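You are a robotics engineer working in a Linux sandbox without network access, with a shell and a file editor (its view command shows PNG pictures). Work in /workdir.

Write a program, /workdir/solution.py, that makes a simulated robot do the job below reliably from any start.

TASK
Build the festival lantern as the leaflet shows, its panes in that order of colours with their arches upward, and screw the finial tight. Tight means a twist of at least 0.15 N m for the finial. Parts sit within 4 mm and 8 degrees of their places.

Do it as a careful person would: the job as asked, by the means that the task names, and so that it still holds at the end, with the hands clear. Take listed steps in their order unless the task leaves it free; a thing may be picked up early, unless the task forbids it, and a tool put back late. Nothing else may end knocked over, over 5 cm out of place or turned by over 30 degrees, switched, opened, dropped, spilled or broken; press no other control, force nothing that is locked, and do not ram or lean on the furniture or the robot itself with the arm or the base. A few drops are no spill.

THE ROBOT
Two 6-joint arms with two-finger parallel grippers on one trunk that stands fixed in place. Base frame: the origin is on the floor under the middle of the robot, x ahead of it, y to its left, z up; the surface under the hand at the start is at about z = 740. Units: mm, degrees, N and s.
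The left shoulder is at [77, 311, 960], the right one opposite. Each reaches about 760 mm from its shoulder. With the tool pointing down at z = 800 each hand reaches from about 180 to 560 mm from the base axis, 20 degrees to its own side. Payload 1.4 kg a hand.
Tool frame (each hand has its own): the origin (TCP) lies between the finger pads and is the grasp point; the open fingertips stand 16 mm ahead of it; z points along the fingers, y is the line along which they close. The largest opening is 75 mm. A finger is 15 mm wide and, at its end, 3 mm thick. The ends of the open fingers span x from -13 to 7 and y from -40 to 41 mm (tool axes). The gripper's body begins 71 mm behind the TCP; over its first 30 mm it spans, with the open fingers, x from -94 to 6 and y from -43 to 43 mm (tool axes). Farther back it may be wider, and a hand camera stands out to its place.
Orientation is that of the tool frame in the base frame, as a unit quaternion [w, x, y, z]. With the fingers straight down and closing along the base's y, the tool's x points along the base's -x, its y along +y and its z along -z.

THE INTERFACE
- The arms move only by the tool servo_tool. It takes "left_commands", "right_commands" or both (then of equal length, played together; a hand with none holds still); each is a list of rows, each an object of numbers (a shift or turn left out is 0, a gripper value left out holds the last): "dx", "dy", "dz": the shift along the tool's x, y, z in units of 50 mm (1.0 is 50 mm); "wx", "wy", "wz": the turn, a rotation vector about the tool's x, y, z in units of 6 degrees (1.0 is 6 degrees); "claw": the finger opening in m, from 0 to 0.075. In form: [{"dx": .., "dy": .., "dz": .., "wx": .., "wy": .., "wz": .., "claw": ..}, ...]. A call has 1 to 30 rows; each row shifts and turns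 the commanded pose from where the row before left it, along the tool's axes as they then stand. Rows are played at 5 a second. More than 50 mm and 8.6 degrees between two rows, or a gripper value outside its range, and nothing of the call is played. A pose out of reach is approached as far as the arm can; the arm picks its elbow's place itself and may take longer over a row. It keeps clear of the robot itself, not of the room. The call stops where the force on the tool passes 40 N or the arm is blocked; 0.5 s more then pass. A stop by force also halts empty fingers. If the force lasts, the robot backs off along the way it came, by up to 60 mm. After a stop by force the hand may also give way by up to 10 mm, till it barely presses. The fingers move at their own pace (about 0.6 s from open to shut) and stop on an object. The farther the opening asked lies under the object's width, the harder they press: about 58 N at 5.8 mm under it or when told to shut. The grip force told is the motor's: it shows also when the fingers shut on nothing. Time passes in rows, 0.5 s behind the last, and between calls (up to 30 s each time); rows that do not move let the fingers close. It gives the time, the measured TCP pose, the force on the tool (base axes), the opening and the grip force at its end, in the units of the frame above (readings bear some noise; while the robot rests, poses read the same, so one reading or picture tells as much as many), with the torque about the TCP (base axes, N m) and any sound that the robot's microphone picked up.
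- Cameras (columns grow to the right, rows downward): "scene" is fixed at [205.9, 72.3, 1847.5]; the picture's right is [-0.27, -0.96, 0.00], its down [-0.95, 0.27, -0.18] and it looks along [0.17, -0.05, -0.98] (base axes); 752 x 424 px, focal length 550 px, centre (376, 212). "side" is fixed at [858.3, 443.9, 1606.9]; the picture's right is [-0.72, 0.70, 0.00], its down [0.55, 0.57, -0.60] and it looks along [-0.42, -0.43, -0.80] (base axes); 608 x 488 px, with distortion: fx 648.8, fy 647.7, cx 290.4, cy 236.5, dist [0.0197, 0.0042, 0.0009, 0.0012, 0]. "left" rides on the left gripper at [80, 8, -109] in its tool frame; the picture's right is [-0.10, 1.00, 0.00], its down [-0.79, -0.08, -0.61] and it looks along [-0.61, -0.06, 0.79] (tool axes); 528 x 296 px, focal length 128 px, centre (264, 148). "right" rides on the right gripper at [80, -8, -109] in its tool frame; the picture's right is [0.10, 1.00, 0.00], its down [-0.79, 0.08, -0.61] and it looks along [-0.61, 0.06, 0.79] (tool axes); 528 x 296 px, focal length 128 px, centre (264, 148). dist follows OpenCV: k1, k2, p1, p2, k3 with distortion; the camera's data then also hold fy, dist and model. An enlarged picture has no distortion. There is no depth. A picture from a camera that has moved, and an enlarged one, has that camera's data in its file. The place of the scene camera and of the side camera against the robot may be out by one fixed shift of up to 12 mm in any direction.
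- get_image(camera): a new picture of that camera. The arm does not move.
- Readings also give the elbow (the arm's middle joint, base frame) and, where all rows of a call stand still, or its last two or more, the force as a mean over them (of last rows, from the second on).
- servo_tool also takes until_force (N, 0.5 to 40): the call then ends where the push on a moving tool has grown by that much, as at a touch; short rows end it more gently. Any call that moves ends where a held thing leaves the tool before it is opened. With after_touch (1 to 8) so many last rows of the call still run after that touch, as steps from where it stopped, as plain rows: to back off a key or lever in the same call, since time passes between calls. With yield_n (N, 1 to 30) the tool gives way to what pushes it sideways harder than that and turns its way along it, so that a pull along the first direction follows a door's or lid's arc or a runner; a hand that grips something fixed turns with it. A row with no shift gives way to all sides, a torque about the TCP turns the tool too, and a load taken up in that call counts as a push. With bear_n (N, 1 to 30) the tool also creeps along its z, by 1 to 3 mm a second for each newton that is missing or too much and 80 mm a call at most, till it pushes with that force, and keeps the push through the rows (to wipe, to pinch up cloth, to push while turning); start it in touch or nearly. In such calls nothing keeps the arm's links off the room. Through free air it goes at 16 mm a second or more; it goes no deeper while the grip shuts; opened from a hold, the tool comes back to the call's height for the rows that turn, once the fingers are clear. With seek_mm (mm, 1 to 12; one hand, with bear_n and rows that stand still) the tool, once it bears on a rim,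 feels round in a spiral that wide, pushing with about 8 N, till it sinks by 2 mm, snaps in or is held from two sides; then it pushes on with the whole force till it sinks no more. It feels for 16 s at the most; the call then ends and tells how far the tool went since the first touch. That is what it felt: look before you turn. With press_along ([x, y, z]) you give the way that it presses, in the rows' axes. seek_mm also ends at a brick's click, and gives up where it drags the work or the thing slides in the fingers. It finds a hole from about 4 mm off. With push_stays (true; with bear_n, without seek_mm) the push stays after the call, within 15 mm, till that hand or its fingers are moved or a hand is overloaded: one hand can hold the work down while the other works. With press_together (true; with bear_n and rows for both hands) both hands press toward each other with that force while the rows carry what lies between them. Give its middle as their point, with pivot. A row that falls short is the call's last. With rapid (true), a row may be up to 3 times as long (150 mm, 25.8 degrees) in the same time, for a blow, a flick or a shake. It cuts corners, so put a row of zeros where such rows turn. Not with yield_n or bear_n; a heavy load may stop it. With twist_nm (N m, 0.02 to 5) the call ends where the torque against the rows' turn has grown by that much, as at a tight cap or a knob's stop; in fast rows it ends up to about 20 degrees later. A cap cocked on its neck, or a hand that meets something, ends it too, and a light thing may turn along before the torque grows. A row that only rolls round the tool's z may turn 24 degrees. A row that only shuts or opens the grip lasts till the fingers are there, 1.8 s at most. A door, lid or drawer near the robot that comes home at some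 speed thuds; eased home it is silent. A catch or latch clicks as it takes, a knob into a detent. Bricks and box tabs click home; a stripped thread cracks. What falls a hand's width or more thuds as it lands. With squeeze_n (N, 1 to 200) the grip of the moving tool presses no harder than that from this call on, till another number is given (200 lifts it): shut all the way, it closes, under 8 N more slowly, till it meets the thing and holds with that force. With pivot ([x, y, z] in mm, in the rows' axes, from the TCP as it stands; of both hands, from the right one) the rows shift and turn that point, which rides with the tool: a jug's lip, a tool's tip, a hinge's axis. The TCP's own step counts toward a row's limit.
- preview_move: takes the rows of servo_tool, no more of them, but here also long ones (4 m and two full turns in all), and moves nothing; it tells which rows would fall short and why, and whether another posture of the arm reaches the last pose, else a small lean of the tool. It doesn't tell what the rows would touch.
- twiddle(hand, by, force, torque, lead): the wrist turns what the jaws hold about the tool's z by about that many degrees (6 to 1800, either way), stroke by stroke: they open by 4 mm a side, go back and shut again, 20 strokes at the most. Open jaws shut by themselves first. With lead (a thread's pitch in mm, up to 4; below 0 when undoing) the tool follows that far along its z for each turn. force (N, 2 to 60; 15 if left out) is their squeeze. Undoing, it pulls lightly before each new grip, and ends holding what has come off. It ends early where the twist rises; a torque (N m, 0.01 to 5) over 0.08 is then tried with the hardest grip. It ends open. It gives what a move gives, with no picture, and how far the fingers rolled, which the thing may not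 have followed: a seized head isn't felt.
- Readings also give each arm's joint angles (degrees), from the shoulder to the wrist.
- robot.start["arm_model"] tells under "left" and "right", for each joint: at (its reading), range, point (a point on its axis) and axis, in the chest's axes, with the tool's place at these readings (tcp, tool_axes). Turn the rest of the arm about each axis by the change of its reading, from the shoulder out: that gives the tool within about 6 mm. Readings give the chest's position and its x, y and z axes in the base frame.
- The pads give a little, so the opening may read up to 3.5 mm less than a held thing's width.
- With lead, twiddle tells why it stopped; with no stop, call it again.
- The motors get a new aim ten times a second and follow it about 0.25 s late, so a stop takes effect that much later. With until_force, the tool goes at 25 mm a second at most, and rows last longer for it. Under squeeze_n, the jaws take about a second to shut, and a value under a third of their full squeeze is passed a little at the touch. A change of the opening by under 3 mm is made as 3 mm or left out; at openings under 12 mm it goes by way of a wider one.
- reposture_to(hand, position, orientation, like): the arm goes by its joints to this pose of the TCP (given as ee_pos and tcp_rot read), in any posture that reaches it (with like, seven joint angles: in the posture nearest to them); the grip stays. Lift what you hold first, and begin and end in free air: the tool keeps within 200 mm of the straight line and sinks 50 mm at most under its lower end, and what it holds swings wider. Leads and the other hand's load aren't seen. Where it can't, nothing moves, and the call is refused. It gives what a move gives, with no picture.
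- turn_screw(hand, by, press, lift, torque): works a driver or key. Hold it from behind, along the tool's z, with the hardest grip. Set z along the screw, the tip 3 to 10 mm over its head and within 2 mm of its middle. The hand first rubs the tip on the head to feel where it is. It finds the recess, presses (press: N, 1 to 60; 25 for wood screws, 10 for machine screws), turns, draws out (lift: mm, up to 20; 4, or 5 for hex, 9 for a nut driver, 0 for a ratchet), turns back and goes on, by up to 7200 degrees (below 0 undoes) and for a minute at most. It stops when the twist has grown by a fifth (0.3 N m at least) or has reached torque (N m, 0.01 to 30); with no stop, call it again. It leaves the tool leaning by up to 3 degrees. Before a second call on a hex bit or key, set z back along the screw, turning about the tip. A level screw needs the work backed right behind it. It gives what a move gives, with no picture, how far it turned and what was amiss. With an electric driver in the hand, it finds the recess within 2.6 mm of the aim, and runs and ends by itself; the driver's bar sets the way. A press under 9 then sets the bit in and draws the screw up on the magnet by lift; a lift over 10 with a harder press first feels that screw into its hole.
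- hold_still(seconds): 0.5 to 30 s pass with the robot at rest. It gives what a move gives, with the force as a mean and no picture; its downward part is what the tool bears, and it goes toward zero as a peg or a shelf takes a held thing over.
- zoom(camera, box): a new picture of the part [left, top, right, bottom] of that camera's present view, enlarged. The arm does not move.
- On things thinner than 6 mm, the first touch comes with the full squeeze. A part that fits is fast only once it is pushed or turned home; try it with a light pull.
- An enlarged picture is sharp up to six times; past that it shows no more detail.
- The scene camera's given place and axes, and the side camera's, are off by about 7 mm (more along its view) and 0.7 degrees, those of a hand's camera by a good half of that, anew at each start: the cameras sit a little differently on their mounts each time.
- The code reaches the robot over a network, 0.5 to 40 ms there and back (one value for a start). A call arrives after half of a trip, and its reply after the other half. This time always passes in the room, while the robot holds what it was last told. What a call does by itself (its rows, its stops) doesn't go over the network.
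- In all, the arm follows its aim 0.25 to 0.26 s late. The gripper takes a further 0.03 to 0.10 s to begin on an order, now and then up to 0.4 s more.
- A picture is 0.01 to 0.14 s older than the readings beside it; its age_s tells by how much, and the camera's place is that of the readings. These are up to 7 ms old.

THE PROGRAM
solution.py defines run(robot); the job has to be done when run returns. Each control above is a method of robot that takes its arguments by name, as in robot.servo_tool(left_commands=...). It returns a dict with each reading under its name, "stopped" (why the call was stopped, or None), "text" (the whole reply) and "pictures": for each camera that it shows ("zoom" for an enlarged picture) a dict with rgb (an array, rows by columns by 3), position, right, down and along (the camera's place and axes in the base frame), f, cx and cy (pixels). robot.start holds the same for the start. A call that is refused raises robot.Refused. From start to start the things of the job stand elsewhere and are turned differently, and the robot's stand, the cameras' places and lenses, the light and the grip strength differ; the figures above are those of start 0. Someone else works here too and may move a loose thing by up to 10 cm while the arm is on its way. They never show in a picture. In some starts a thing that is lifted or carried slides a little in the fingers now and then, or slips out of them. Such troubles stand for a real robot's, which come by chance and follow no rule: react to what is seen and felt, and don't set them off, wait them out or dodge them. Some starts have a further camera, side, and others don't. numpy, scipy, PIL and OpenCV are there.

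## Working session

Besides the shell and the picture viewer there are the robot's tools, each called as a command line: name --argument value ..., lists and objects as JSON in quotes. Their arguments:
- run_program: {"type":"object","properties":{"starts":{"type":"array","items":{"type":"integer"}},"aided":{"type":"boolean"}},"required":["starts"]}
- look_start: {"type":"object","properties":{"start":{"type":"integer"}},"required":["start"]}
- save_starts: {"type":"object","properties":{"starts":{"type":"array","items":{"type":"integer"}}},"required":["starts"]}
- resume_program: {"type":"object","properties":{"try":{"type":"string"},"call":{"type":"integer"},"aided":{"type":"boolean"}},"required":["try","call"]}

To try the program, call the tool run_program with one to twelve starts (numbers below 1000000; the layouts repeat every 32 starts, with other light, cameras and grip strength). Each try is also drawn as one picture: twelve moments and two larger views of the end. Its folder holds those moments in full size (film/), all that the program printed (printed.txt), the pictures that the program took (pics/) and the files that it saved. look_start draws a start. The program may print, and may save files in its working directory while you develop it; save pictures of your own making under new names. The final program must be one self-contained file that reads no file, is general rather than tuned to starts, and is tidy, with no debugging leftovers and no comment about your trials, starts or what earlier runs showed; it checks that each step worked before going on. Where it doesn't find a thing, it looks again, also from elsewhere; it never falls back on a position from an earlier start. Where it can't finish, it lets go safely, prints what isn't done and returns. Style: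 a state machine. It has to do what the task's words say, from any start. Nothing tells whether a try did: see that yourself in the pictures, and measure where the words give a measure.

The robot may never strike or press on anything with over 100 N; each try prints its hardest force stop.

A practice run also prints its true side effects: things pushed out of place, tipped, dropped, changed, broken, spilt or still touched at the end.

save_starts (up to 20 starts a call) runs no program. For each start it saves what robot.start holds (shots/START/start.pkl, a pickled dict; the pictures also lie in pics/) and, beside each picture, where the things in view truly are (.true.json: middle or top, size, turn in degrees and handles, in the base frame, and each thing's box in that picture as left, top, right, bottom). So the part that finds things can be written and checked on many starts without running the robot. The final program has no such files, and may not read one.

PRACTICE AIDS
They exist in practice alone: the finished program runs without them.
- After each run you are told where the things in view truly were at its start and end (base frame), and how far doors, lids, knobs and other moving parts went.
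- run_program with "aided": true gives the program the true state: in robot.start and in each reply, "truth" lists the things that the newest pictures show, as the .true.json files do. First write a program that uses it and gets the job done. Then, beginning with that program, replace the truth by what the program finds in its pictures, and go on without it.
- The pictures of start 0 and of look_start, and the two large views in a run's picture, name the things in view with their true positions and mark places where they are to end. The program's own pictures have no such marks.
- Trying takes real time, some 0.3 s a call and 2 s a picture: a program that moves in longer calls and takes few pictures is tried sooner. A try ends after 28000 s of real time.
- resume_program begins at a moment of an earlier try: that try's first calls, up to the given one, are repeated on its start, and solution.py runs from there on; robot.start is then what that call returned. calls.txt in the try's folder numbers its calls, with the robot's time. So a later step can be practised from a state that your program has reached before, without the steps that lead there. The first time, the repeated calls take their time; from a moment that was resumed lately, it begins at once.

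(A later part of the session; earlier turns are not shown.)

```bash
cd /workdir; cat src/j_plan.py
```

```text
# ---------------------------------------------------------------------------- planning

DOWN = np.diag([-1.0, 1.0, -1.0])   # fingers down, the camera toward the robot


@dataclasses.dataclass(frozen=True, eq=False)
class Grip:
    """A way to hold a part."""
    T: np.ndarray           # the tool's pose in the part's frame
    width: float
    cost: float
    squeeze: float = 30.0
    spare: float = 16.0     # how much wider than the part the fingers open to take it
    scrape: bool = False    # whether the fingertips have to touch the ground


def pinch(point, tilt, pad, spin=0):
    """The tool's pose that puts a place (x, z) of the pads on a point. A positive tilt lowers the camera's side."""
    rotation = turn([0, 0, spin]) @ DOWN @ turn([0, -tilt, 0])
    return pose(point - rotation @ [pad[0], 0, pad[1]], rotation)


@functools.cache
def grips_for(name):
    def fan(point, reach, width, tilts=range(-140, 141, 10), spin=0, cost=0.0, **more):
        point = point * UP if np.isscalar(point) else np.array(point)
        return [Grip(pinch(point, tilt, (0.8, reach), spin), width, cost + min(abs(tilt) / 45, 2) ** 2, **more)
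                for tilt in tilts]

    if name in PANE_COLOURS:
        faces = [grip for aside, tilts in ((0, range(-30, 31, 10)), (8, range(25, 46, 5)), (14, range(40, 56, 5)))
                 for grip in fan((0, aside, 79), 12, 4, tilts, 90, aside / 8, spare=14.0)]
        flat = [Grip(pinch((1.3 * side, 0, height), side * tilt, (6.7 if side * (tilt - 90) > 0 else -5.0, 16)), 47,
                     8 + abs(tilt - 90) / 20 + abs(height - 70) / 15, squeeze=25.0, spare=12.0, scrape=True)
                for side in (1, -1) for tilt in (45, 56, 62, 70, 80, 90, 105, 120, 135) for height in (70, 45, 20)]
        sides = [grip for height, tilts in ((76, range(-135, 136, 15)), (45, (-120, -90, -60, 60, 90, 120)), (15, (-120, -90, 90, 120)))
                 for grip in fan(height, 10, 47, tilts, cost=(76 - height) / 15, squeeze=25.0, spare=12.0)]
        return faces + sides + flat
    return {
        'holder': fan(11, 12, 46, spare=18.0),
        'candle': fan(22, 10, 38, spare=18.0),
        'pillar': fan(74, 6, 14.4) + [grip for height, width, cost in ((76, 14.4, 3), (56, 14.4, 4), (34, 14.4, 6), (20, 14.4, 10),
                                                                       (97, 7.8, 16), (5, 9, 18))
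                                      for grip in fan(height, 13.5, width, range(-140, 141, 14), cost=cost)],
        'ring': [grip for spin in (90, 270) for grip in fan((58.4, 0, 7.5), 13.5, 25.2, range(-45, 46, 5), spin, squeeze=45.0)],
        'dome': fan(63, 12, 17.6, range(-60, 61, 5), squeeze=45.0),
        'bead': fan(8.5, 12.5, 25.2, range(-140, 141, 5)),
        'finial': fan(9, 12.5, 25.5, range(-140, 141, 5), squeeze=40.0),
    }[name]


@functools.cache
def likenesses(name):
    """The turns about its own axis that leave a part looking the same."""
    return np.array([spun(angle) for angle in range(0, 360, 180 if name in PANE_COLOURS else 60 if name == 'ring' else 10)])


class Spot(Body):
    """Where a part rests or is to rest.

    mouth is how far it goes into what takes it, and play how far it can lie off the middle there.
    Each way lists shifts by which it can come and go. swivels tells that closing fingers can turn it to suit them.
    """

    def __init__(self, T, mouth=0.0, play=0.3, parent=None, ways=None, swivels=False):
        super().__init__('spot', (), T, parent)
        self.mouth, self.play, self.slot, self.swivels = mouth, play, ways is not None, swivels
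        self.ways = ways or [[(mouth + 3) * UP, (mouth + 20) * UP]]

    def manners(self, grip, held):
        """The manners to take or leave a part here in a grip: (its offset while held, the fingers' opening, a cost)."""
        opening = grip.width + grip.spare
        if self.slot and self.parent:   # a hand that leans inward reaches a farther slot
            leans = (0, 6, 10, 14, 18) if grip.width < 10 else ()
            return [(pose(rotation=turn([0, -lean, 0])), opening, lean / 2 + 5 * (lean > 0)) for lean in leans]
        manners = [(np.eye(4), opening, 0)]
        if not self.mouth:
            manners += [(pose(height * self.world[2, :3]), grip.width + 8, 8 + 2 * height) for height in (0, 2, 5)[:1 + 2 * held]]
        pad = pose(carry(grip.T, PADS[:3, 3]), self.world[:3, :3].T)
        for skew in (-46, -23, 23, 46) if self.swivels else ():
            span = (grip.width + 22 * abs(math.sin(math.radians(skew)))) / math.cos(math.radians(skew))
            manners.append((pad @ spun(skew) @ inverse(pad), span + 10, 6 + abs(skew) / 4))
        return manners

    def nearest(self, part):
        """The pose in which a part sits here that is nearest to the one it has."""
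        return min(self.world @ likenesses(part.name), key=lambda T: apart(T, part.world)[1])

    def holds(self, part):
        """Whether a part sits here."""
        return (self.mouth > 0 and norm(part.world[:3, 3] - self.world[:3, 3]) < 3.5 + self.play
                and angle_between(part.world[:3, 2], self.world[:3, 2]) < 4)


@dataclasses.dataclass(frozen=True, eq=False)
class Stance:
    """How a hand holds a part at a spot."""
    arm: Arm
    grip: Grip
    spot: Spot
    offset: np.ndarray      # the part's pose in the spot's frame
    opening: float          # how wide the fingers open there
    way: list               # the shifts by which it comes and goes
    home: np.ndarray        # the last shift of the hand, which stands a leaning pane upright
    back: np.ndarray        # the shift by which the open hand comes and goes
    cost: float

    @property
    def seat(self):
        return self.spot.world @ self.offset

    @property
    def tool(self):
        return self.seat @ self.grip.T


def free_stands(room, part):
    """The stands that would take a part."""
    stands = PILLAR_STANDS if part.name == 'pillar' else PANE_STANDS if part.name in PANE_COLOURS else []
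    others = np.concatenate([carry(other.world, other.skin) for other in room.parts if other is not part])
    return [Spot(T, 12) for T in stands if np.linalg.norm(others - T[:3, 3] - 12 * UP, axis=1).min() > 6 + part.half_width]


class Planner:
    """Finds hands, grips and stances for one part, among the other things as they stand."""

    def __init__(self, room, arms, part, lenient=False):
        """A lenient planner uses up the reserve that a strict one leaves for how things truly turn out."""
        self.room, self.arms, self.part = room, arms, part
        self.least_margin, self.least_room = (1.5, -0.7) if lenient else (3.5, 0.5)
        self.obstacles = room.obstacles(part)

    def reachable(self, arm, grip, spot):
        """The stances that the ground and the joints allow, with the cost of their postures; the cheapest first."""
        found = []
        for (offset, opening, extra), way in itertools.product(spot.manners(grip, arm.load is self.part), spot.ways):
            offsets = offset @ likenesses(self.part.name)
            corners = carry_each(spot.world @ offsets @ grip.T, hand_corners(opening))
            offsets = offsets[(corners[..., 2] - ground(corners)).min(1) > self.least_room - 0.2]
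            if not len(offsets):
                continue
            tools = spot.world @ offsets @ grip.T
            home = carry(grip.T, PADS[:3, 3])[2] * (spot.world - spot.world @ offset)[:3, 2] * spot.slot
            shifts = [home, home] + way + [8 * UP] * bool(home.any())
            poses, backs = np.repeat(tools[None], len(shifts), 0), 32 * unit(UP - tools[:, :3, 2])
            poses[..., :3, 3] += np.array(shifts)[:, None]
            poses[1, :, :3, 3] += backs
            joints = arm.joints_for(poses)
            margin = arm.margin(joints).min(0)
            cost = extra + 30 / np.maximum(margin, 1) + ((joints[0, :, 4] - 90) / 45) ** 2 + (joints[0, :, 5] / 90) ** 2
            for T in self.room.mishaps:
                cost += 7 * ((np.abs(tools[:, :3, 3] - T[:3, 3]).max(1) < 45) & ((tools[:, :3, :3] * T[:3, :3]).sum((1, 2)) > 2.93))
            found += [(Stance(arm, grip, spot, offsets[i], opening, way, home, backs[i], cost[i]), joints[:, i])
                      for i in np.flatnonzero(margin > self.least_margin)]
        return sorted(found, key=lambda each: each[0].cost)

    def crowding(self, stance, joints):
        """The cost of how near to other things a stance brings the hand."""
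        shut, wide = round(stance.grip.width), round(stance.opening)
        checks = [(joints[0], wide), (joints[0], shut), (joints[1], wide)] + [(posture, shut) for posture in joints[2:]]
        least = Room.FAR
        for posture, gap in checks:
            below, around = self.room.clearance(stance.arm, posture, [Bulk.of_hand(gap)], self.obstacles)
            least = min(least, around)
            if min(below + 0.2, least) < self.least_room:
                return np.inf
        return 60 / (least + 1.5) - 60 / (Room.FAR + 1.5)

    def stance(self, arm, grip, spot, limit=np.inf):
        """The cheapest stance of a hand with a grip at a spot; None if there is none under the limit."""
        best = None
        for stance, joints in self.reachable(arm, grip, spot)[:14]:
            if stance.cost >= limit:
                break
            cost = stance.cost + self.crowding(stance, joints)
            if cost < limit:
                best, limit = dataclasses.replace(stance, cost=cost), cost
        return best

    def holds(self, spot):
        """The best stance at a spot for each hand and grip that has one."""
        stances = [self.stance(arm, grip, spot) for arm in self.arms for grip in grips_for(self.part.name)]
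        return sorted(filter(None, stances), key=lambda stance: stance.cost + stance.grip.cost)

    def takes(self, spot):
        """The holds in which the part can be taken from a spot."""
        return [hold for hold in self.holds(spot) if not (hold.grip.scrape and spot.mouth)]

    def link(self, holds, spot, limit=np.inf):
        """The cheapest way to have the part at a spot in one of these holds, as (cost, hold, stance at the spot)."""
        best = (limit, None, None)
        for hold in holds:
            cost = hold.cost + hold.grip.cost
            other = self.stance(hold.arm, hold.grip, spot, best[0] - cost)
            if other:
                best = (cost + other.cost, hold, other)
        return best

    def unhandiness(self, places):
        """How far places on the table are from where both hands work best."""
        return np.abs(places[..., 1]) / 6 + np.abs(places[..., :2] @ self.arms[0].board[0, :2] + self.arms[0].board[0, 3] - 390)

    def rests(self, as_it_lies=False):
        """Free spots where the part can be set down, the handiest first: level, or else tilted as it lies now."""
        part, stands = self.part, free_stands(self.room, self.part)
        obstacles, places = KDTree(self.obstacles[:, :2]), np.mgrid[-170:110:20, -560:400:20].reshape(2, -1).T
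        around = places[:, None] + part.radius * np.array([(-1, -1), (-1, 1), (1, -1), (1, 1)])
        free, chosen = obstacles.query(places)[0] - part.radius, []
        even = (np.ptp(ground(around), axis=1) == 0) & (free > 12 - 0.5 * part.radius)
        for place in places[even][np.argsort((self.unhandiness(places) - 2 * np.minimum(free, 60))[even])]:
            if len(chosen) < 6 and all(norm(place - other) > 60 for other in chosen):
                chosen.append(place)
        rotations = [] if stands else [UPRIGHT]
        if part.world[2, 2] < 0.5 and part.name not in ('ring', 'dome'):
            on_edge = part.name in PANE_COLOURS and abs(part.world[2, 0]) < 0.85
            sides = [LYING, LYING @ turn([0, 0, 90])] if on_edge else [LYING]
            rotations += [turn([0, 0, angle]) @ side for side in sides for angle in range(0, 360, 30)]
        if as_it_lies:
            stands, rotations = [], [turn([0, 0, angle]) @ part.world[:3, :3] for angle in range(0, 360, 30)]
        poses = [part.resting(place, rotation) for place in chosen for rotation in rotations]
        return stands + [Spot(T) for T in poses if obstacles.query(carry(T, part.skin[::3])[:, :2])[0].min() > 12]

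    def transfer(self, takes, goal, direct=True):
        """The next move that brings the part to its goal, at once or by way of a rest: (cost, take, put)."""
        best = self.link(takes, goal) if direct else (np.inf, None, None)
        source = self.part.world
        puts = self.holds(goal) if takes and best[0] > DETOUR else []
        for rest in self.rests() if puts else []:
            if apart(rest.T, source)[0] > 25 or angle_between(rest.T[:3, 2], source[:3, 2]) > 15:
                more, onward, _ = self.link(puts, rest, best[0] - DETOUR / 2 - takes[0].cost)
                cost, take, put = self.link(takes, rest, best[0] - DETOUR / 2 - more) if onward else (0, None, None)
                if take and cost + more + DETOUR / 2 < best[0]:
                    best = (cost + more + DETOUR / 2, take, put)
        return best

    def next_move(self, takes, goal, direct=True):
        """As transfer; where that finds no way, a move toward a stand, or at least to a handier rest."""
        best = self.transfer(takes, goal, direct)
        if takes and not best[1] and self.part.world[2, 2] < 0.9:
            for stand in free_stands(self.room, self.part)[:3]:
                cost, take, put = self.transfer(takes, stand)
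                best = min(best, (cost + 2 * DETOUR, take, put), key=lambda move: move[0])
        for as_it_lies in (False, True):
            for rest in self.rests(as_it_lies) if takes and not best[1] else []:
                cost, take, put = self.link(takes, rest, best[0] - 4 * DETOUR)
                if take and apart(rest.T, self.part.world)[0] > 40:
                    best = (cost + 4 * DETOUR, take, put)
        return best

    def nudges(self):
        """Pushes that shut fingers can give the resting part: (arm, the tool's pose at the start, its shift, the outcome)."""
        part, obstacles, bulks = self.part, KDTree(self.obstacles), [Bulk.of_hand(0)]
        skin = carry(part.world, part.skin)
        leeway = min(3.0, obstacles.query(skin[::3])[0].min()) - 1
        for arm in self.arms * 1200:
            along = polar(1, heading(part.world[:3, 2]) + 90 * RANDOM.integers(4) + RANDOM.uniform(-25, 25))
            aside = (skin - part.centre) @ np.cross(UP, along)
            band = skin[np.abs(aside - 0.75 * RANDOM.choice(aside)) < 4]
            contact, length = band[(band @ along).argmin()], RANDOM.uniform(20, 75)
            tips = contact + np.outer(np.linspace(-14, length - 6, 5), along)
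            tips[:, 2] = ground(tips).max() + 0.5
            azimuth = heading(contact - carry(arm.foot, arm.linkage.root)) + RANDOM.uniform(-60, 60)
            rotation = turn([0, 0, azimuth]) @ DOWN @ turn([0, -RANDOM.uniform(0, 60), 0]) @ turn([0, 0, RANDOM.normal(0, 45)])
            lowest = (hand_corners(0)[:4] @ rotation[2]).min()
            tools = poses_of(tips - (rotation @ [0.8, 0, 16]) * [1, 1, 0] - lowest * UP, rotation)
            joints = arm.joints_for(np.r_[[shifted(tools[0], 32 * unit(UP - rotation[:, 2]))], tools])
            if arm.margin(joints).min() < 4 or contact[2] < tips[0, 2] - 1:
                continue
            poses = pushed(part, contact, length * along)
            if heights(part, poses).min() < -1.5 or obstacles.query(carry_each(poses, part.skin[::3]))[0].min() < leeway:
                continue
            around = [np.r_[self.obstacles, skin]] * 2 + [self.obstacles] * 4
            rooms = (self.room.clearance(arm, posture, bulks, points) for posture, points in zip(joints, around))
            if all(below > 0 and beside > 2 for below, beside in rooms):
                yield arm, tools[0], tips[-1] - tips[0], part.resting(carry(poses[-1], part.middle), poses[-1, :3, :3])

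    def best_nudge(self):
        """The push after which the part is easiest to take, or None."""
        def merit(nudge):
            spot, place = Spot(nudge[-1]), carry(nudge[-1], self.part.middle)
            off_mat = np.maximum(np.r_[MAT_LOW - place[:2], place[:2] - MAT_HIGH] + 30, 0).max()
            free = np.linalg.norm(self.obstacles[:, :2] - place[:2], axis=1).min()
            return 40 * math.sqrt(len(self.holds(spot))) + min(free, 80) - self.unhandiness(place) / 3 - 2 * off_mat

        return max(itertools.islice(self.nudges(), 30), key=merit, default=None)


def pushed(part, contact, shift):
    """The poses through which a resting part slides when a point of it is pushed by a level shift."""
    poses, spread_of_weight = [part.world], 0.55 * part.radius
    for k in range(8):
        centre = carry(poses[-1], part.middle)
        lever = np.cross(UP, contact + shift * k / 8 - centre) / spread_of_weight
        step = np.linalg.solve(np.eye(3) + np.outer(lever, lever), shift / 8)
        poses.append(spun(math.degrees(lever @ step / spread_of_weight), centre + step) @ pose(-centre) @ poses[-1])
    return np.array(poses[1:])


DETOUR = 32.0       # from this cost on, a rest on the way is considered
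ELBOW_ROOM = 140.0  # how far the two arms keep apart, from middle to middle
STROKE_OPENING = 42 # how wide the fingers are when they swing back round the finial


def hand_corners(opening):
    """The corners of a hand that meet the ground first, in the tool's frame."""
    corners = (6.7, opening / 2 + 2.7, 16), (-5, opening / 2 + 2.7, 16), (-98, opening / 2 + 27, -50), (108, 25, -102), (108, 25, -140)
    return np.array([(x, side * y, z) for x, y, z in corners for side in (1, -1)])


def raised(arm, joints, height):
    """The joint angles that put the hand so much higher, leaning outward no more than its reach asks; or None."""
    T = shifted(arm.pose_at(joints), height * UP)
    axis = unit(np.cross(T[:3, 3] - carry(arm.foot, arm.linkage.root), UP))
    options = arm.joints_for(np.array([pose(T[:3, 3], turn(axis * lean) @ T[:3, :3]) for lean in range(0, 70, 2)]))
    enough = np.flatnonzero(arm.margin(options) >= min(5.0, arm.margin(joints)))
    return options[enough[0]] if len(enough) else None


def divided(arm, a, b, pace):
    """Joint angles from a to b, so close that the hand moves no more than pace from one to the next."""
    poses = [arm.pose_at(joints) for joints in np.linspace(a, b, 7)]
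    fastest = max(max(far, 4.2 * angle) for far, angle in map(apart, poses, poses[1:]))
    return list(np.linspace(a, b, math.ceil(6 * fastest / pace + 1e-6) + 1)[1:])


def route(room, arm, goal, gap):
    """A free way for an arm to these joint angles: up, across and down, as a list of joint angles for each row."""
    bulks = [Bulk.of_hand(round(gap))] + ([Bulk.of_load(arm.load)] if arm.load else [])
    obstacles = room.obstacles()

    def clearance(joints):
        return min(room.clearance(arm, joints, bulks, obstacles))

    def ladder(foot):
        rungs = [(foot, clearance(foot))]
        for height in range(20, 260, 20):
            rung = raised(arm, foot, height)
            if rung is None or np.abs(rung - rungs[-1][0]).max() > 30 or clearance(rung) < min(rungs[0][1] - 1.5, 1.0):
                break
            rungs.append((rung, clearance(rung)))
        return rungs

    up, down = ladder(arm.joints), ladder(goal)
    for need in (15, 8, 3):
        for i, j in sorted(itertools.product(range(len(up)), range(len(down))), key=sum):
            if min(up[i][1], down[j][1]) < need:
                continue
            across = divided(arm, up[i][0], down[j][0], 10.0)
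            if all(clearance(across[k]) >= need for k in np.argsort(np.arange(len(across)) * 0.618 % 1)):
                legs = [(a[0], b[0], min(a[1], b[1])) for rungs in (up[:i + 1], down[j::-1]) for a, b in zip(rungs, rungs[1:])]
                way = [divided(arm, a, b, np.clip(1.5 * room_left, 7, 22)) for a, b, room_left in legs]
                way.insert(i, [up[i][0]] + divided(arm, up[i][0], down[j][0], 1.5 * need + 5) + [down[j][0]])
                return sum(way, [])
    raise Setback(f'no free way for the {arm.side} arm')


def lookout(room, arm, worker):
    """Joint angles from which an arm's camera sees the lantern, clear of the arm that works there; or None."""
    home = heading(carry(arm.foot, arm.linkage.root))
    bulks, obstacles = [Bulk.of_hand(75)], room.obstacles()
    for far, aside, tilt in itertools.product((320, 370, 430), (15, 0, 30, 45, 60), (25, 15, 35)):
        azimuth = home - aside * arm.outward
        rotation = turn([0, 0, azimuth + 180]) @ DOWN @ turn([0, -tilt, 0])
        joints = arm.joints_for(pose(polar(far, azimuth, 260) - rotation @ arm.eye.body.T[:3, 3], rotation))
        if (arm.margin(joints) > 5 and arm.distance([joints], worker) > ELBOW_ROOM + 30
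                and min(room.clearance(arm, joints, bulks, obstacles)) > 20):
            return joints
    return None


def viewpoints(room, arm, part):
    """Joint angles for up to two looks at a resting part, from sides that differ."""
    target, scene = part.centre, room.scene(part)
    marks = target + np.array([polar(0.6 * part.radius, angle) for angle in range(0, 360, 45)] + [np.zeros(3)])
    home = heading(carry(arm.foot, arm.linkage.root) - target)
    options = []
    for aside, (rise, tilt), far in itertools.product(range(-75, 76, 25), ((70, 5), (55, 15), (55, 30), (42, 30), (42, 45)),
                                                      (0, 60, 140)):
        direction = polar(math.cos(math.radians(rise)), home + aside, math.sin(math.radians(rise)))
        eye = target + (160 + part.radius + far) * direction
        rotation = turn([0, 0, home + aside + 180]) @ DOWN @ turn([0, -tilt, 0])
        joints = arm.joints_for(pose(eye - rotation @ arm.eye.body.T[:3, 3], rotation))
        if arm.margin(joints) > 6:
            clear = cast(scene, eye, unit(marks - eye))[0] > np.linalg.norm(marks - eye, axis=1) - 22
            options.append((clear.mean() - far / 400 - abs(abs(aside) - 35) / 300 - abs(rise - 50) / 300 + 0.15 * RANDOM.random(), direction, joints))
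    bulks, obstacles, chosen = [Bulk.of_hand(75)], room.obstacles(), []
    for _, direction, joints in sorted(options, key=lambda option: -option[0]):
        if (len(chosen) < 2 and all(angle_between(direction, other) > 28 for other, _ in chosen)
                and min(room.clearance(arm, joints, bulks, obstacles)) > 20):
            chosen.append((direction, joints))
    return [joints for _, joints in chosen]


def swing_range(room, arm, centre, hold, push):
    """How far a hand can swing to either side about the upright through a point, where it has this hold and push."""
    bulks, obstacles, ends = [Bulk.of_hand(STROKE_OPENING)], room.obstacles(), []
    for sense in (-1, 1):
        ends.append(0)
        for angle in range(0, 67, 6):
            joints = arm.joints_for(spun(sense * angle, centre) @ hold)
            if (arm.margin(joints) < 6 or arm.margin(joints + arm.lead(joints, push)) < 4
                    or min(room.clearance(arm, joints, bulks, obstacles)) < 2):
                break
            ends[-1] = sense * angle
    return ends


def best_strokes(room, arms, centre, push):
    """The hand and the hold that can turn the finial farthest in one stroke, and the two ends of that stroke."""
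    options = []
    for arm, tilt in itertools.product(arms, (50, 45, 55, 40, 60, 65)):
        outward = heading(centre - carry(arm.foot, arm.linkage.root))
        hold = spun(outward) @ pinch(10 * UP, tilt, (0.8, 12.5))
        low, high = swing_range(room, arm, centre, hold, push)
        options.append((min(high - low, 120) - abs(tilt - 50) - 3 * arms.index(arm), arm, hold, low, high))
    return max(options, key=lambda option: option[0])[1:]
```

```bash
cd /workdir; cat src/h_arm.py src/i_room.py; cat seg.py
```

```text
# ---------------------------------------------------------------------------- cameras and arms

class Setback(Exception):
    """A step has not worked out."""


class Eye:
    """One of the robot's cameras."""

    def __init__(self, robot, name):
        picture = robot.start['pictures'][name]
        axes = squared(np.c_[picture['right'], picture['down'], picture['along']])
        self.robot, self.name, self.body = robot, name, Body(name, T=pose(picture['position'], axes))
        self.balances = []
        self.wide = self.view(picture)

    def view(self, picture, wide=True):
        balance = mat_colour(picture['rgb']) if wide else None
        if balance is not None:
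            self.balances.append(balance)
        return View(picture, self.body, np.median(self.balances, 0) if self.balances else USUAL_MAT)

    def look(self):
        self.wide = self.view(self.robot.get_image(camera=self.name)['pictures'][self.name])
        return self.wide

    def zoom(self, point, radius):
        """An enlarged view of what lies within a radius of a point."""
        size = self.wide.size
        far = max(carry(inverse(self.body.world), point)[2], 30.0)
        half = size * np.clip(radius * self.wide.f / far / size[1], 1 / 12, 0.49)
        middle = np.clip(self.wide.project(point) + 0.5, half, size - half)
        reply = self.robot.zoom(camera=self.name, box=[float(each) for each in np.r_[middle - half, middle + half]])
        return self.view(reply['pictures']['zoom'], wide=False)


class Arm:
    """An arm: where its hand truly is, and how to send it somewhere.

    The readings miss some faults: offsets of the joints, their sag under weight, play in the wrist, and the
    true places of the arm's foot and of its fingers. Each look through the hand's camera tells more about them.
    """

    FAULTS = np.r_[0.4, 0.45, 0.1, 2.2, 1.5, 1.6, 0.05, 0.05, 0.35, 0.9, 0.35, 0.05,
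                   16, 12, 16, 0.4, 1.0, 0.7, 0.5, 0.5, 0.5, 0.2, 0.2, 0.2]
    DRIFT = np.r_[0.05, 0.03, 0.03, 0.08, 0.08, 0.08, np.zeros(6), 0.25, 0.25, 0.25, np.zeros(9)]
    PLAY = 11   # the fault that is the first joint's play
    FRICTION = np.r_[0.03, 0.12, 0.06, 0.10, 0.10, 0.10]     # how far each motor trails its aim
    SOFTNESS = np.r_[0.17, 0.17, 0.12, 4.2, 4.2, 6.0]        # and how much farther for each N m
    ROW = ('dx', 'dy', 'dz', 'wx', 'wy', 'wz')

    def __init__(self, robot, side):
        start = robot.start
        self.robot, self.side, self.outward = robot, side, 1 if side == 'left' else -1
        chest = pose(start['chest position'], squared(np.transpose(start['chest axes'])))
        self.linkage = Linkage(start['arm_model'][side], chest)
        self.tool, self.load, self.ready = Body('hand', T=self.reading_in(start)), None, False
        self.eye = Eye(robot, side)
        self.eye.body.attach(self.tool)
        self.eye.body.solids = CAMERA_SOLIDS
        self.board, self.faults, self.spread = np.eye(4), np.zeros(len(self.FAULTS)), np.diag(self.FAULTS ** 2)
        self.faults[self.PLAY] = 0.12
        self.sense, self.sag = np.zeros(6), np.zeros(6)     # which way each joint last went; how far it rests off its aim
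        self.push, self.rub = 0.0, 4.0      # how hard the fingers are to press downward; the force that friction feigns
        self.note(start)
        self.aim = self.read

    def find_fingertips(self):
        """Finds where the hand's camera sits, from the fingertips in its picture. Tells whether they show well."""
        camera, tips = self.eye.body, Body('fingertips', self.tool.solids[2::3], parent=self.tool)
        scene = [self.tool, Body('backdrop', [Hull(box((-900, -900, 100), (900, 900, 110)), 'backdrop')], parent=self.tool)]
        self.eye.look()
        view, given = self.eye.zoom(carry(self.tool.T, [-10, 0, 0]), 42), camera.T
        match = Match([view], scene, {camera: [3.5, 3.5, 3.5, 0.35, 0.35, 0.35]}, [36, 24, 16, 10, 6, 4], [tips], 3.0)
        self.ready = match.support()[1] > 0.6
        if not self.ready:
            camera.T = given
        return self.ready

    # where the hand is

    def reading_in(self, reply):
        return pose(reply[self.side + '_ee_pos'], Rotation.from_quat(np.roll(reply[self.side + '_tcp_rot'], -1)).as_matrix())

    def note(self, reply):
        self.read, self.stopped = self.reading_in(reply), reply.get('stopped')
        if f'{self.side} hand out of reach' in reply.get('text', ''):
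            self.stopped = self.stopped or 'out of reach'
        self.gap = reply[self.side + '_finger_gap']
        self.force, self.torque = np.array(reply[self.side + '_ft_force']), np.array(reply[self.side + '_torque'])
        self.tool.solids = hand_solids(round(self.gap))
        self.locate()

    def locate(self):
        root = pose(self.linkage.root)
        self.foot = inverse(self.board) @ root @ from_step(self.faults[12:18]) @ inverse(root)
        self.fingers = from_step(self.faults[18:])
        self.joints = self.linkage.solve(self.read, clip=True)
        self.joints = self.joints + self.give(self.joints) @ self.faults[:12]
        self.tool.T = self.pose_at(self.joints)

    def levers(self, joints):
        """The levers on each joint of weights at the upper arm, the forearm, the wrist, the gripper and the pads."""
        T, points, axes = self.linkage.chain(joints)
        middles = np.r_[(points[1:3] + points[2:4]) / 2, points[4:5], carry(T, [[-44, 0, -100], PADS[:3, 3]])]
        levers = (np.cross(UP, middles - points[:, None]) * axes[:, None]).sum(-1)
        return levers * (np.arange(6)[:, None] <= [1, 2, 3, 5, 5])

    def give(self, joints):
        """How far the joints stand from their readings for one unit of each of their faults."""
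        load = self.levers(joints) @ [1.0, 1.0, 0.6, 0.9, -self.push / 9.81] / 100
        return np.c_[np.eye(6), np.diag(load)[:, 1:5], np.diag(np.tanh(10 * load))[:, 3], -np.diag(self.sense)[:, 0]]

    def lead(self, joints, push):
        """How far the motors' aims must lie beyond these joint angles for the fingers to press downward so hard."""
        return self.SOFTNESS * self.levers(joints)[:, -1] * push / 1000

    def twist_about(self, point):
        """The torque on the hand about the upright through a point."""
        return self.torque[2] + np.cross(self.tool.T[:3, 3] - point, self.force)[2] / 1000

    def pose_at(self, joints):
        return self.foot @ self.linkage.chain(joints)[0] @ self.fingers

    def joints_for(self, T):
        return self.linkage.solve(inverse(self.foot) @ T @ inverse(self.fingers))

    def margin(self, joints):
        return self.linkage.margin(joints - self.faults[:6])

    def bones(self, joints):
        """The tool's pose at these joint angles, and points along the middle of the forearm and the wrist."""
        T, points, _ = self.linkage.chain(joints)
        T = self.foot @ T @ self.fingers
        elbow, wrist, hinge = carry(self.foot, points[2:5])
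        crossing = carry(T, self.linkage.crossing)
        return T, np.r_[np.linspace(elbow, wrist, 8)[3:], np.linspace(wrist, crossing, 3)[1:],
                        np.linspace(crossing, crossing + 75 * unit(hinge - crossing), 3)[1:]]

    def distance(self, way, other):
        """How near to the other arm this one comes along a way, from middle to middle."""
        def points(arm, joints):
            T, links = arm.bones(joints)
            return np.r_[links, carry(T, [(0, 0, 0), (-70, 0, -80), (-20, 0, -80), (-45, 0, -160), (80, 0, -120)])]

        theirs = points(other, other.joints)
        return min(np.linalg.norm(points(self, joints)[:, None] - theirs, axis=2).min() for joints in way)

    def reading_for(self, joints):
        """What the joints read when they stand at these angles."""
        nearly = joints - self.give(joints) @ self.faults[:12]
        return joints - self.give(nearly) @ self.faults[:12]

    def effects(self):
        """How the hand's pose, in its own frame, depends on the faults."""
        T, points, axes = self.linkage.chain(self.joints)
        points, axes = np.r_[points, [self.linkage.root] * 3], np.r_[axes, np.eye(3)]
        turns = np.c_[np.radians(np.cross(axes, T[:3, 3] - points)) @ T[:3, :3], axes @ T[:3, :3]].T
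        return np.c_[turns[:, :6] @ self.give(self.joints), np.r_[T[:3, :3].T, np.zeros((3, 3))], turns[:, 6:], np.eye(6)]

    def doubt(self, wobble=1.0):
        """The covariance of the hand's pose before a look."""
        self.spread = self.spread + np.diag((wobble * self.DRIFT) ** 2)
        return self.effects() @ self.spread @ self.effects().T

    def learn(self, seen, doubt):
        """Takes in the pose of the hand that a look has shown, and its covariance."""
        effects = self.effects()
        before = effects @ self.spread @ effects.T
        gain = self.spread @ effects.T @ np.linalg.inv(before)
        for _ in range(2):
            self.locate()
            self.faults = self.faults + gain @ to_step(inverse(self.tool.T) @ seen)
        self.spread = self.spread - gain @ (before - doubt) @ gain.T
        self.locate()

    # moving it

    def play(self, readings, claw=None, **options):
        """Aims the tool at one pose after another, a row each if it is near. Tells whether all rows were played."""
        aims = [self.aim]
        for goal in readings:
            start, (far, angle) = aims[-1], apart(aims[-1], goal)
            count = math.ceil(max(far / 48, angle / 8.3, 0.1))
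            aims += [between(start, goal, (k + 1) / count) for k in range(count)]
        steps = [to_step(inverse(a) @ b) / [50, 50, 50, 6, 6, 6] for a, b in zip(aims, aims[1:])]
        rows = [dict(zip(self.ROW, map(float, step))) for step in steps]
        if claw is not None:
            rows[max(len(rows) - 6, 0)]['claw'] = float(np.clip(claw, 0, 75)) / 1000
        for first in range(0, len(rows), 30):
            self.note(self.robot.servo_tool(**{self.side + '_commands': rows[first:first + 30]}, **options))
            if self.stopped:
                self.aim, self.push = self.read, 0.0
                return False
            self.aim = aims[min(first + 30, len(rows))]
        return True

    def aims_for(self, way, push):
        """The aims that take the joints along a way, with a lead for their friction, their play and the push."""
        aims = []
        for before, joints, self.push in zip([self.joints] + way, way, np.linspace(self.push, push, len(way) + 1)[1:]):
            self.sense = np.clip(self.sense + (joints - before) / 0.08, -1, 1)
            lead = self.sense * self.FRICTION + self.sag + self.lead(joints, self.push)
            aims.append(self.linkage.chain(self.reading_for(joints) + lead)[0])
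        return aims

    def follow(self, way, claw=None, free=True, push=0.0):
        """Moves by these joint angles, ending with this push; free tells that nothing is touched on the way."""
        start, aims = self.aim, self.aims_for(way, push)
        self.play(aims + aims[-1:] * (3 if push else 1), claw)
        trouble = self.stopped
        if norm(self.force) > (12 + 2 * self.rub if free else push + 25) or 'force' in (trouble or ''):
            trouble = trouble or 'it has touched something'
            reached = int(np.argmin([apart(aim, self.read)[0] for aim in aims]))
            self.play(([start] + aims)[reached::-1][:5] + [([start] + aims)[max(reached - 4, 0)]])
        if trouble:
            raise Setback(f'the {self.side} arm was stopped: {trouble}')
        if free:
            trail = self.linkage.solve(self.aim, True) - self.linkage.solve(self.read, True)
            self.sag = np.clip(0.4 * self.sag + 0.6 * (trail - self.sense * self.FRICTION), -1, 1)
            self.rub += 0.2 * (norm(self.force) - self.rub)

    def line(self, start, end, pace):
        """Joint angles along the straight line between two poses."""
        far, angle = apart(start, end)
        count = math.ceil(max(far, 4.5 * angle, 0.01) / pace)
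        way = self.joints_for(np.array([between(start, end, (k + 1) / count) for k in range(count)]))
        if self.margin(way).min() < min(0, self.margin(self.joints) - 2):
            raise Setback(f'the {self.side} arm cannot reach there')
        return list(way)

    def glide(self, T, pace=8.0, free=True, push=0.0):
        self.follow(self.line(self.tool.T, T, pace), free=free, push=push)

    def grips(self, width):
        return max(0.8, width - 4.5) < self.gap < width + 1.2

    def open(self, gap):
        self.push = 0.0
        self.play([self.aim] * 3, gap)

    def shut(self, squeeze):
        self.play([self.aim] * 6, 0, squeeze_n=squeeze)


# ---------------------------------------------------------------------------- what is in the way

class Bulk:
    """The room that a hand takes up at one opening, with what it holds, in the tool's frame."""

    def __init__(self, hulls):
        self.skin = np.concatenate([hull.skin(7.0) for hull in hulls])
        self.low, self.high = self.skin.min(0), self.skin.max(0)
        self.hulls = hulls

    @staticmethod
    @functools.cache
    def of_hand(gap):
        camera = box((70, -25, -140), (108, 25, -102))
        stalk = Hull(np.r_[camera, box((-20, -20, -150), (-10, 20, -105))], 'finger')
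        heel = Hull(box((-98, -27 - gap / 2, -70), (-66, 27 + gap / 2, -50)), 'finger')
        return Bulk(hand_solids(gap) + [stalk, heel])

    @staticmethod
    def of_load(part):
        low, high = part.skin.min(0), part.skin.max(0)
        if part.name in PANE_COLOURS:
            corners = box(low, high)
        else:
            corners = [polar(1.035 * high[1], angle, z) for angle in range(0, 360, 30) for z in (low[2], high[2])]
        return Bulk([Hull(carry(part.T, corners), 'other')])

    def distance(self, points, limit):
        points = points[((points > self.low - limit) & (points < self.high + limit)).all(1)]
        return min([limit] + [distance_to(hull, points) for hull in self.hulls])


def distance_to(hull, points):
    return (hull.planes[:, :3] @ points.T + hull.planes[:, 3:]).max(0).min(initial=np.inf)


class Room:
    """The things round the robot, as far as they are known."""

    FAR = 25.0

    def __init__(self, board, leaflet):
        self.fixtures, self.parts = fixtures(), []
        self.mishaps = []   # poses of a hand in which something has gone wrong
        _, mat, self.base, stands = self.fixtures
        self.fittings, self.stands = (np.concatenate([solid.skin(3.0) for solid in solids])
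                                      for solids in (self.base.solids[1:], stands.solids))
        table = box((-400, -1000, -60), (600, 1000, TABLE_Z))
        self.leaflet = Body('leaflet', [Hull(np.r_[LEAFLET, LEAFLET * [0, 1, 0] + [150, 0, 0]], 'other')], leaflet)
        leaflet = carry(leaflet, (self.leaflet.solids[0].corners - [75, 0, 0]) * [1.12, 1.02, 1.1] + [75, 0, 0])
        chest = carry(inverse(board), box((-100, -450, 600), (163, 450, 853)))
        self.floors = [Hull(table, 'table'), mat.solids[0]]
        shoulders = [carry(inverse(board), [polar(67, angle, z) + [60, y, 0] for angle in range(0, 360, 30) for z in (600, 1000)])
                     for y in (-300, 300)]
        self.walls = [Hull(corners, 'other') for corners in [leaflet, chest] + shoulders]

    def scene(self, *without):
        return self.fixtures + [self.leaflet] + [part for part in self.parts if part not in without]

    def obstacles(self, *without):
        parts = [part for part in self.parts if part not in without and (part.parent is None or part.rides_on(self.base))]
        return np.concatenate([self.stands, carry(self.base.T, self.fittings)] + [carry(part.world, part.berth) for part in parts])

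    def clearance(self, arm, joints, bulks, obstacles):
        """How far a hand, its load and its wrist are from the ground, and from all other things."""
        T, links = arm.bones(joints)
        skin = carry(T, np.concatenate([bulk.skin for bulk in bulks]))
        obstacles = obstacles[np.abs(obstacles - T[:3, 3]).max(1) < 330]
        local = carry(inverse(T), obstacles)
        high = obstacles[obstacles[:, 2] > links[:, 2].min() - 70][::3]
        around = [bulk.distance(local, self.FAR) for bulk in bulks]
        around += [min(distance_to(wall, skin) - 4, distance_to(wall, links) - 42) for wall in self.walls]
        around.append(np.linalg.norm(high[:, None] - links, axis=2).min(initial=np.inf) - 42)
        below = [distance_to(floor, skin) for floor in self.floors]
        below.append(distance_to(self.base.solids[0], carry(inverse(self.base.T), skin)))
        return min(self.FAR, *below), min(around)
# seg.py RUN_startK from to [regex to drop] : compact log segment
import sys,re
L=open(f'/workdir/runs/{sys.argv[1]}/log.txt').read().split('\n'); a,b=int(sys.argv[2]),int(sys.argv[3]); drop=sys.argv[4] if len(sys.argv)>4 else 'PRINT'
for l in L:
    try: c=int(l[1:5])
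    except Exception: continue
    if a<=c<=b and not re.search(drop+'|PRINT',l):
        s=l[13:]; s=re.sub(r'-?\d+\.\d*',lambda m:f'{float(m.group()):.1f}'.replace('-0.0','0').replace('.0','') if abs(float(m.group()))>=1 else f'{float(m.group()):.2f}'.replace('0.','.').replace('-.00','0').replace('.00','0'),s)
        s=re.sub(r'\s+',' ',s).replace('[ ','[').replace(' ]',']').replace('claw None ','').replace('est-true','E')
        s=re.sub(r' M \[.*?\]','',s); s=re.sub(r' [\d.]+s$','',s)
        if ' obs' in s: s=re.sub(r' d \[.*?\]','',s)
        print(c,s.strip()[:170])
```

```bash
cd /workdir; python3 seg.py 045_start107 795 905 | cut -c1-210 | head -90
```

```text
795 obs200 l tcp [-106.2 286.8 159.5] sup 665/.93
795 pink [-100.1 272 0] ax[.08 .03] | E [0 .03 0] tilt 0 moved [-.06 0 0 -.03 .08 -.31] sup 34/.94
796 play l n5 tcp [-106.7 281.5 114.7] err [-7.6 4.2 -10.8] .31 F [.20 -.20 .60] gap 18.3 g.10
798 obs201 l tcp [-106.7 281.3 114.5] sup 719/.93
798 pink [-100.1 272 0] ax[-.04 .16] | E [-.12 .14 0] tilt 0 moved [-.04 .02 0 -.13 -.12 .06] sup 61/.95
799 play l n5 tcp [-97.3 278.9 92.8] err [2.1 7.3 .33] 2.3 F [1.3 1.4 7] gap 18.3 g0
801 obs202 l tcp [-93.8 279.6 100.4] sup 310/.39
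801 pink [-99.9 272 0] ax[1.1 .02] | E [.86 .03 0] tilt 0 moved [.16 -.02 0 .12 1.1 -.38] sup 18/.67
802 play l n4 tcp [-105.6 274.8 77.1] err [-6.5 5.4 -12.3] .33 F [1.1 .80 -.20] gap 18.6 g.30
804 obs203 l tcp [-108.6 273.6 69.8] sup 628/.85
804 pink [-100.1 272 0] ax[.06 .03] | E [1.9 .03 0] tilt 3 moved [-.17 0 0 .01 -.99 .32] sup 8/.15
805 play l n4 tcp [-106.7 275 81.1] err [-7.6 4.8 -13.2] .54 F [-.20 .10 -.20] gap 18.3 g.10
807 obs204 l tcp [-107.7 275.4 81.1] sup 626/.88
807 pink [-100.3 272 0] ax[-1 .05] | E [.96 .05 0] tilt 3 moved [-.19 0 0 -.01 -1.1 -.22] sup 10/.29
808 play l n3 tcp [-108 275.2 83] err [-8.6 4.9 -12.7] .90 F [.50 .10 .50] gap 18.3 g.10
810 obs205 l tcp [-108.2 275.6 82.8] sup 660/.91
810 pink [-100.3 272 0] ax[-2.4 .11] | E [-.11 .10 -.03] tilt 3 moved [-.01 .01 0 -.06 -1.4 .80] sup 43/.94
811 play l n3 tcp [-110.1 274.5 84.5] err [-7.8 4 -11.5] .52 F [-.20 .50 -.30] gap 18.3 g.10
813 obs206 l tcp [-110.2 275.2 84.7] sup 719/.90
813 pink [-100.2 272 0] ax[-2.6 .20] | E [-.14 .19 -.04] tilt 3 moved [.13 .01 0 -.10 -.22 -.29] sup 64/.90
814 play l n3 tcp [-110.4 276.1 82.7] err [-7.4 4.7 -12] .35 F [.10 .90 .60] gap 18.3 g0
816 obs207 l tcp [-110.8 275.1 82.5] sup 724/.90
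816 pink [-100.1 272.1 0] ax[-2.7 .37] | E [-.08 .35 -.05] tilt 3 moved [.10 .03 -.01 -.17 -.05 -.01] sup 66/.85
817 play l n6 claw 0 {'squeeze_n': 30} tcp [-105.4 275.5 82.8] err [-2 5.2 -11.5] .65 F [1.2 .30 -.20] gap 3.2 g28.7
818 play l n4 tcp [-107.6 275.1 91.3] err [-3.7 4.2 -12.4] .57 F [0 -.20 -.90] gap 3.2 g29.7
819 play l n6 tcp [-111.8 275.5 109.2] err [-7.6 4.6 -11.7] .34 F [2.1 -.30 -.50] gap 3.2 g29.1
821 obs208 l tcp [-110.3 275.3 109.2] sup 612/.90
821 pink [-106.3 271.5 26.2] ax[-2.8 .67] | E [1.5 1 .15] tilt 3 moved [-.13 .36 -.07 .30 .17 .07] sup 51/.84
821 STATE carry pink sb0 rt2761
822 play r n21 tcp [-338.2 -527.1 251.8] err [-.93 -1.4 -.55] .24 F [.30 -.10 -.50] gap 74.8 g0
824 play l n43 tcp [12.4 -48.8 107.1] err [-5.4 2.1 -9.1] .78 F [.30 -.80 .90] gap 3.2 g29.4
825 play r n19 claw 75 tcp [-205.7 -225.9 189.8] err [.27 -.36 -2.2] .16 F [1.6 -.10 -.40] gap 74.8 g0
827 obs209 r tcp [-205.4 -226.1 190] sup 591/.76
829 obs210 r tcp [-205.4 -225.9 190] sup 604/.78
832 obs211 l tcp [14.1 -48.2 108.2] sup 1315/.67
832 pink [29.7 -70.5 29.9] ax[-9 16.4] | E [.94 -.27 .53] tilt 19 moved [.08 -.62 .24 -.50 -.04 0] sup 79/.74
832 STATE fit pink sb0 rt2833
833 play l n4 tcp [14.4 -44.7 98.4] err [-5.3 -.26 -9.4] 1.5 F [-.60 -.80 -.30] gap 3.2 g29.5
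836 obs212 l tcp [14.3 -45.2 99.2] sup 1262/.66
836 pink [29 -67.3 20.7] ax[-8.3 16.2] | E [.77 -.13 .46] tilt 18 moved [.03 -.16 .02 -.20 0 .02] sup 72/.77
837 play l n6 tcp [15.1 -41.1 97.2] err [-6.1 .73 -10.4] .85 F [-.70 .40 -.90] gap 3.2 g28.5
840 obs213 l tcp [15.3 -40.6 96.9] sup 1356/.69
840 pink [31.1 -60.5 17.9] ax[-9.1 14.7] | E [.30 -.48 -.05] tilt 18 moved [.06 .55 -.05 .45 -.03 -.03] sup 29/.38
842 FIND find_in_hand True pink [31.3 -60.4 17.7] ax[-9.2 14.6] | E [.41 -.42 -.29] tilt 18 z.95 perched False moved .30
843 play l n5 tcp [15.2 -40.5 94.7] err [-4.2 .14 -8.2] 1.7 F [-.60 1.6 1.6] gap 3.2 g29.2
846 obs214 l tcp [16 -40.1 95.4] sup 1420/.72
846 pink [31.9 -60.3 16.2] ax[-9.1 15] | E [1.1 -.08 .09] tilt 18 moved [-.08 -.36 -.15 -.36 -.03 -.12] sup 43/.55
848 FIND find_in_hand True pink [31.8 -60.5 16.4] ax[-8.9 15.1] | E [1.1 -.12 .34] tilt 18 z.95 perched False moved .20
849 play l n5 tcp [15.9 -40.2 95.2] err [-3.9 -.16 -7.1] 1.6 F [-1 .80 1.7] gap 3.2 g29.2
852 obs215 l tcp [16.2 -39.9 95.4] sup 1433/.73
852 pink [31.8 -60.6 16.4] ax[-8.7 15.5] | E [1.2 -.05 .33] tilt 18 moved [-.02 -.50 -.02 -.45 -.01 -.01] sup 46/.60
854 FIND find_in_hand True pink [31.8 -60.7 16.4] ax[-8.7 15.5] | E [1.3 -.04 .29] tilt 18 z.95 perched False moved .10
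855 play l n5 tcp [16 -39.5 95.2] err [-4 .16 -7] 1.7 F [-1.2 1.5 .90] gap 3.2 g29.1
858 obs216 l tcp [15.9 -39.5 95.2] sup 1425/.73
858 pink [31.7 -60.6 16.4] ax[-8.7 15.8] | E [1.2 .25 .22] tilt 19 moved [.04 -.22 .04 -.23 -.03 .03] sup 48/.62
859 play l n5 tcp [16.6 -38.3 95.1] err [-3.3 1.1 -7] 1.5 F [-1.3 .70 .40] gap 3.2 g29
862 obs217 l tcp [15.9 -39.2 95.1] sup 1426/.74
862 pink [31.8 -60.5 16.5] ax[-8.8 15.9] | E [1.2 .47 .26] tilt 19 moved [.02 -.03 .07 -.06 0 .01] sup 50/.63
863 play l n5 tcp [15.6 -39.3 94.8] err [-3.9 .38 -7.1] 1.7 F [-1.5 1 2.4] gap 3.2 g29.1
866 obs218 l tcp [15.8 -38.9 94.9] sup 1423/.74
866 pink [32 -60.5 16.4] ax[-8.9 16.2] | E [1.3 .62 .08] tilt 19 moved [-.06 -.12 -.07 -.12 .04 .01] sup 51/.63
867 play l n6 tcp [13.3 -34.5 98.2] err [1.2 -8.4 -7] 3.8 F [1.4 -2.8 .10] gap 3.2 g29.3
870 obs219 l tcp [13.1 -35.4 97.8] sup 1448/.72
870 pink [31.5 -59 20.3] ax[-10.5 17.5] | E [1.6 .15 .48] tilt 21 moved [.43 .48 0 .42 -.27 .03] sup 63/.76
871 play l n5 tcp [15 -33.7 99] err [1.5 -10.4 -4.6] 4.5 F [2.4 -3.7 1.8] gap 3.5 g29.4
874 obs220 l tcp [14.8 -33.8 98.6] sup 1593/.78
874 pink [32.8 -57.6 21] ax[-10.3 17.6] | E [1.1 .59 .13] tilt 21 moved [.22 -.38 -.10 -.21 -.18 -.02] sup 67/.76
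875 play l n5 tcp [16 -33.7 95.8] err [1.4 -8.3 -4.7] 4.1 F [-.20 0 .90] gap 3.2 g29.3
878 obs221 l tcp [15.2 -35.3 96.8] sup 1590/.80
878 pink [33.1 -58.1 18.9] ax[-10.1 17] | E [1.5 .62 .26] tilt 20 moved [.04 -.60 .07 -.50 -.01 .05] sup 64/.79
879 play l n4 tcp [16 -34.9 95.5] err [1.2 -10 -4.4] 4.5 F [.30 -1.9 .70] gap 3.2 g29.6
882 obs222 l tcp [16.3 -34.6 95.4] sup 1559/.79
882 pink [34 -58.1 17.8] ax[-10 17.5] | E [1.5 0 .03] tilt 21 moved [.03 -.38 .09 -.30 -.03 .03] sup 67/.80
883 play l n4 tcp [16.7 -34.5 95.7] err [2.1 -8.9 -3.7] 4.4 F [3.3 -3.7 1.4] gap 3.2 g29.1
886 obs223 l tcp [16.4 -34.9 94.8] sup 1566/.79
886 pink [34.2 -58 17.2] ax[-10.1 17.2] | E [1.7 .90 .54] tilt 21 moved [-.02 -.57 .05 -.43 .01 .04] sup 66/.78
887 play l n4 tcp [16.6 -34 95.2] err [1.9 -8.6 -4.1] 4.2 F [.80 -1.8 1] gap 3.2 g29.9
890 obs224 l tcp [16.4 -34.3 95.8] sup 1569/.79
890 pink [34.1 -57.5 18.4] ax[-10 17.3] | E [1.6 .47 -.34] tilt 21 moved [0 -.44 .08 -.30 .01 .06] sup 70/.80
891 play l n4 tcp [16.4 -34.4 95] err [2.2 -8.6 -4.5] 4.5 F [-.40 -1.1 .50] gap 3.2 g28.9
894 obs225 l tcp [16.6 -34.1 95] sup 1562/.79
894 pink [34.6 -57.4 17.6] ax[-10.1 17.3] | E [.98 .63 -.15] tilt 21 moved [-.04 -.67 -.03 -.48 .03 .01] sup 69/.79
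895 play l n6 claw 0 {'squeeze_n': 3} tcp [15.2 -32 93] err [.78 -6.5 -6.6] 4.1 F [2.9 -2.6 2] gap 4.9 g7.4
896 play l n5 tcp [12.2 -29.5 91.5] err [1.4 -8.5 -5.4] 4 F [1.1 -3 1] gap 5.5 g7.4
899 obs226 l tcp [13.3 -27.7 90.7] sup 1453/.75
899 pink [38 -49.8 15] ax[-15.3 16.2] | E [2.6 3.4 -2.4] tilt 28 moved [.36 5.3 .50 4.2 -.08 -.01] sup 22/.30
899 SETBACK fit the pink has left the fingers
899 STATE recover pink sb1 rt3129
900 STATE examine pink sb1 rt3149
901 play l n16 tcp [-9.5 -41 161.8] err [-7.6 3.5 -12.2] .74 F [-1.6 1.3 -.70] gap 3.8 g7.4
```

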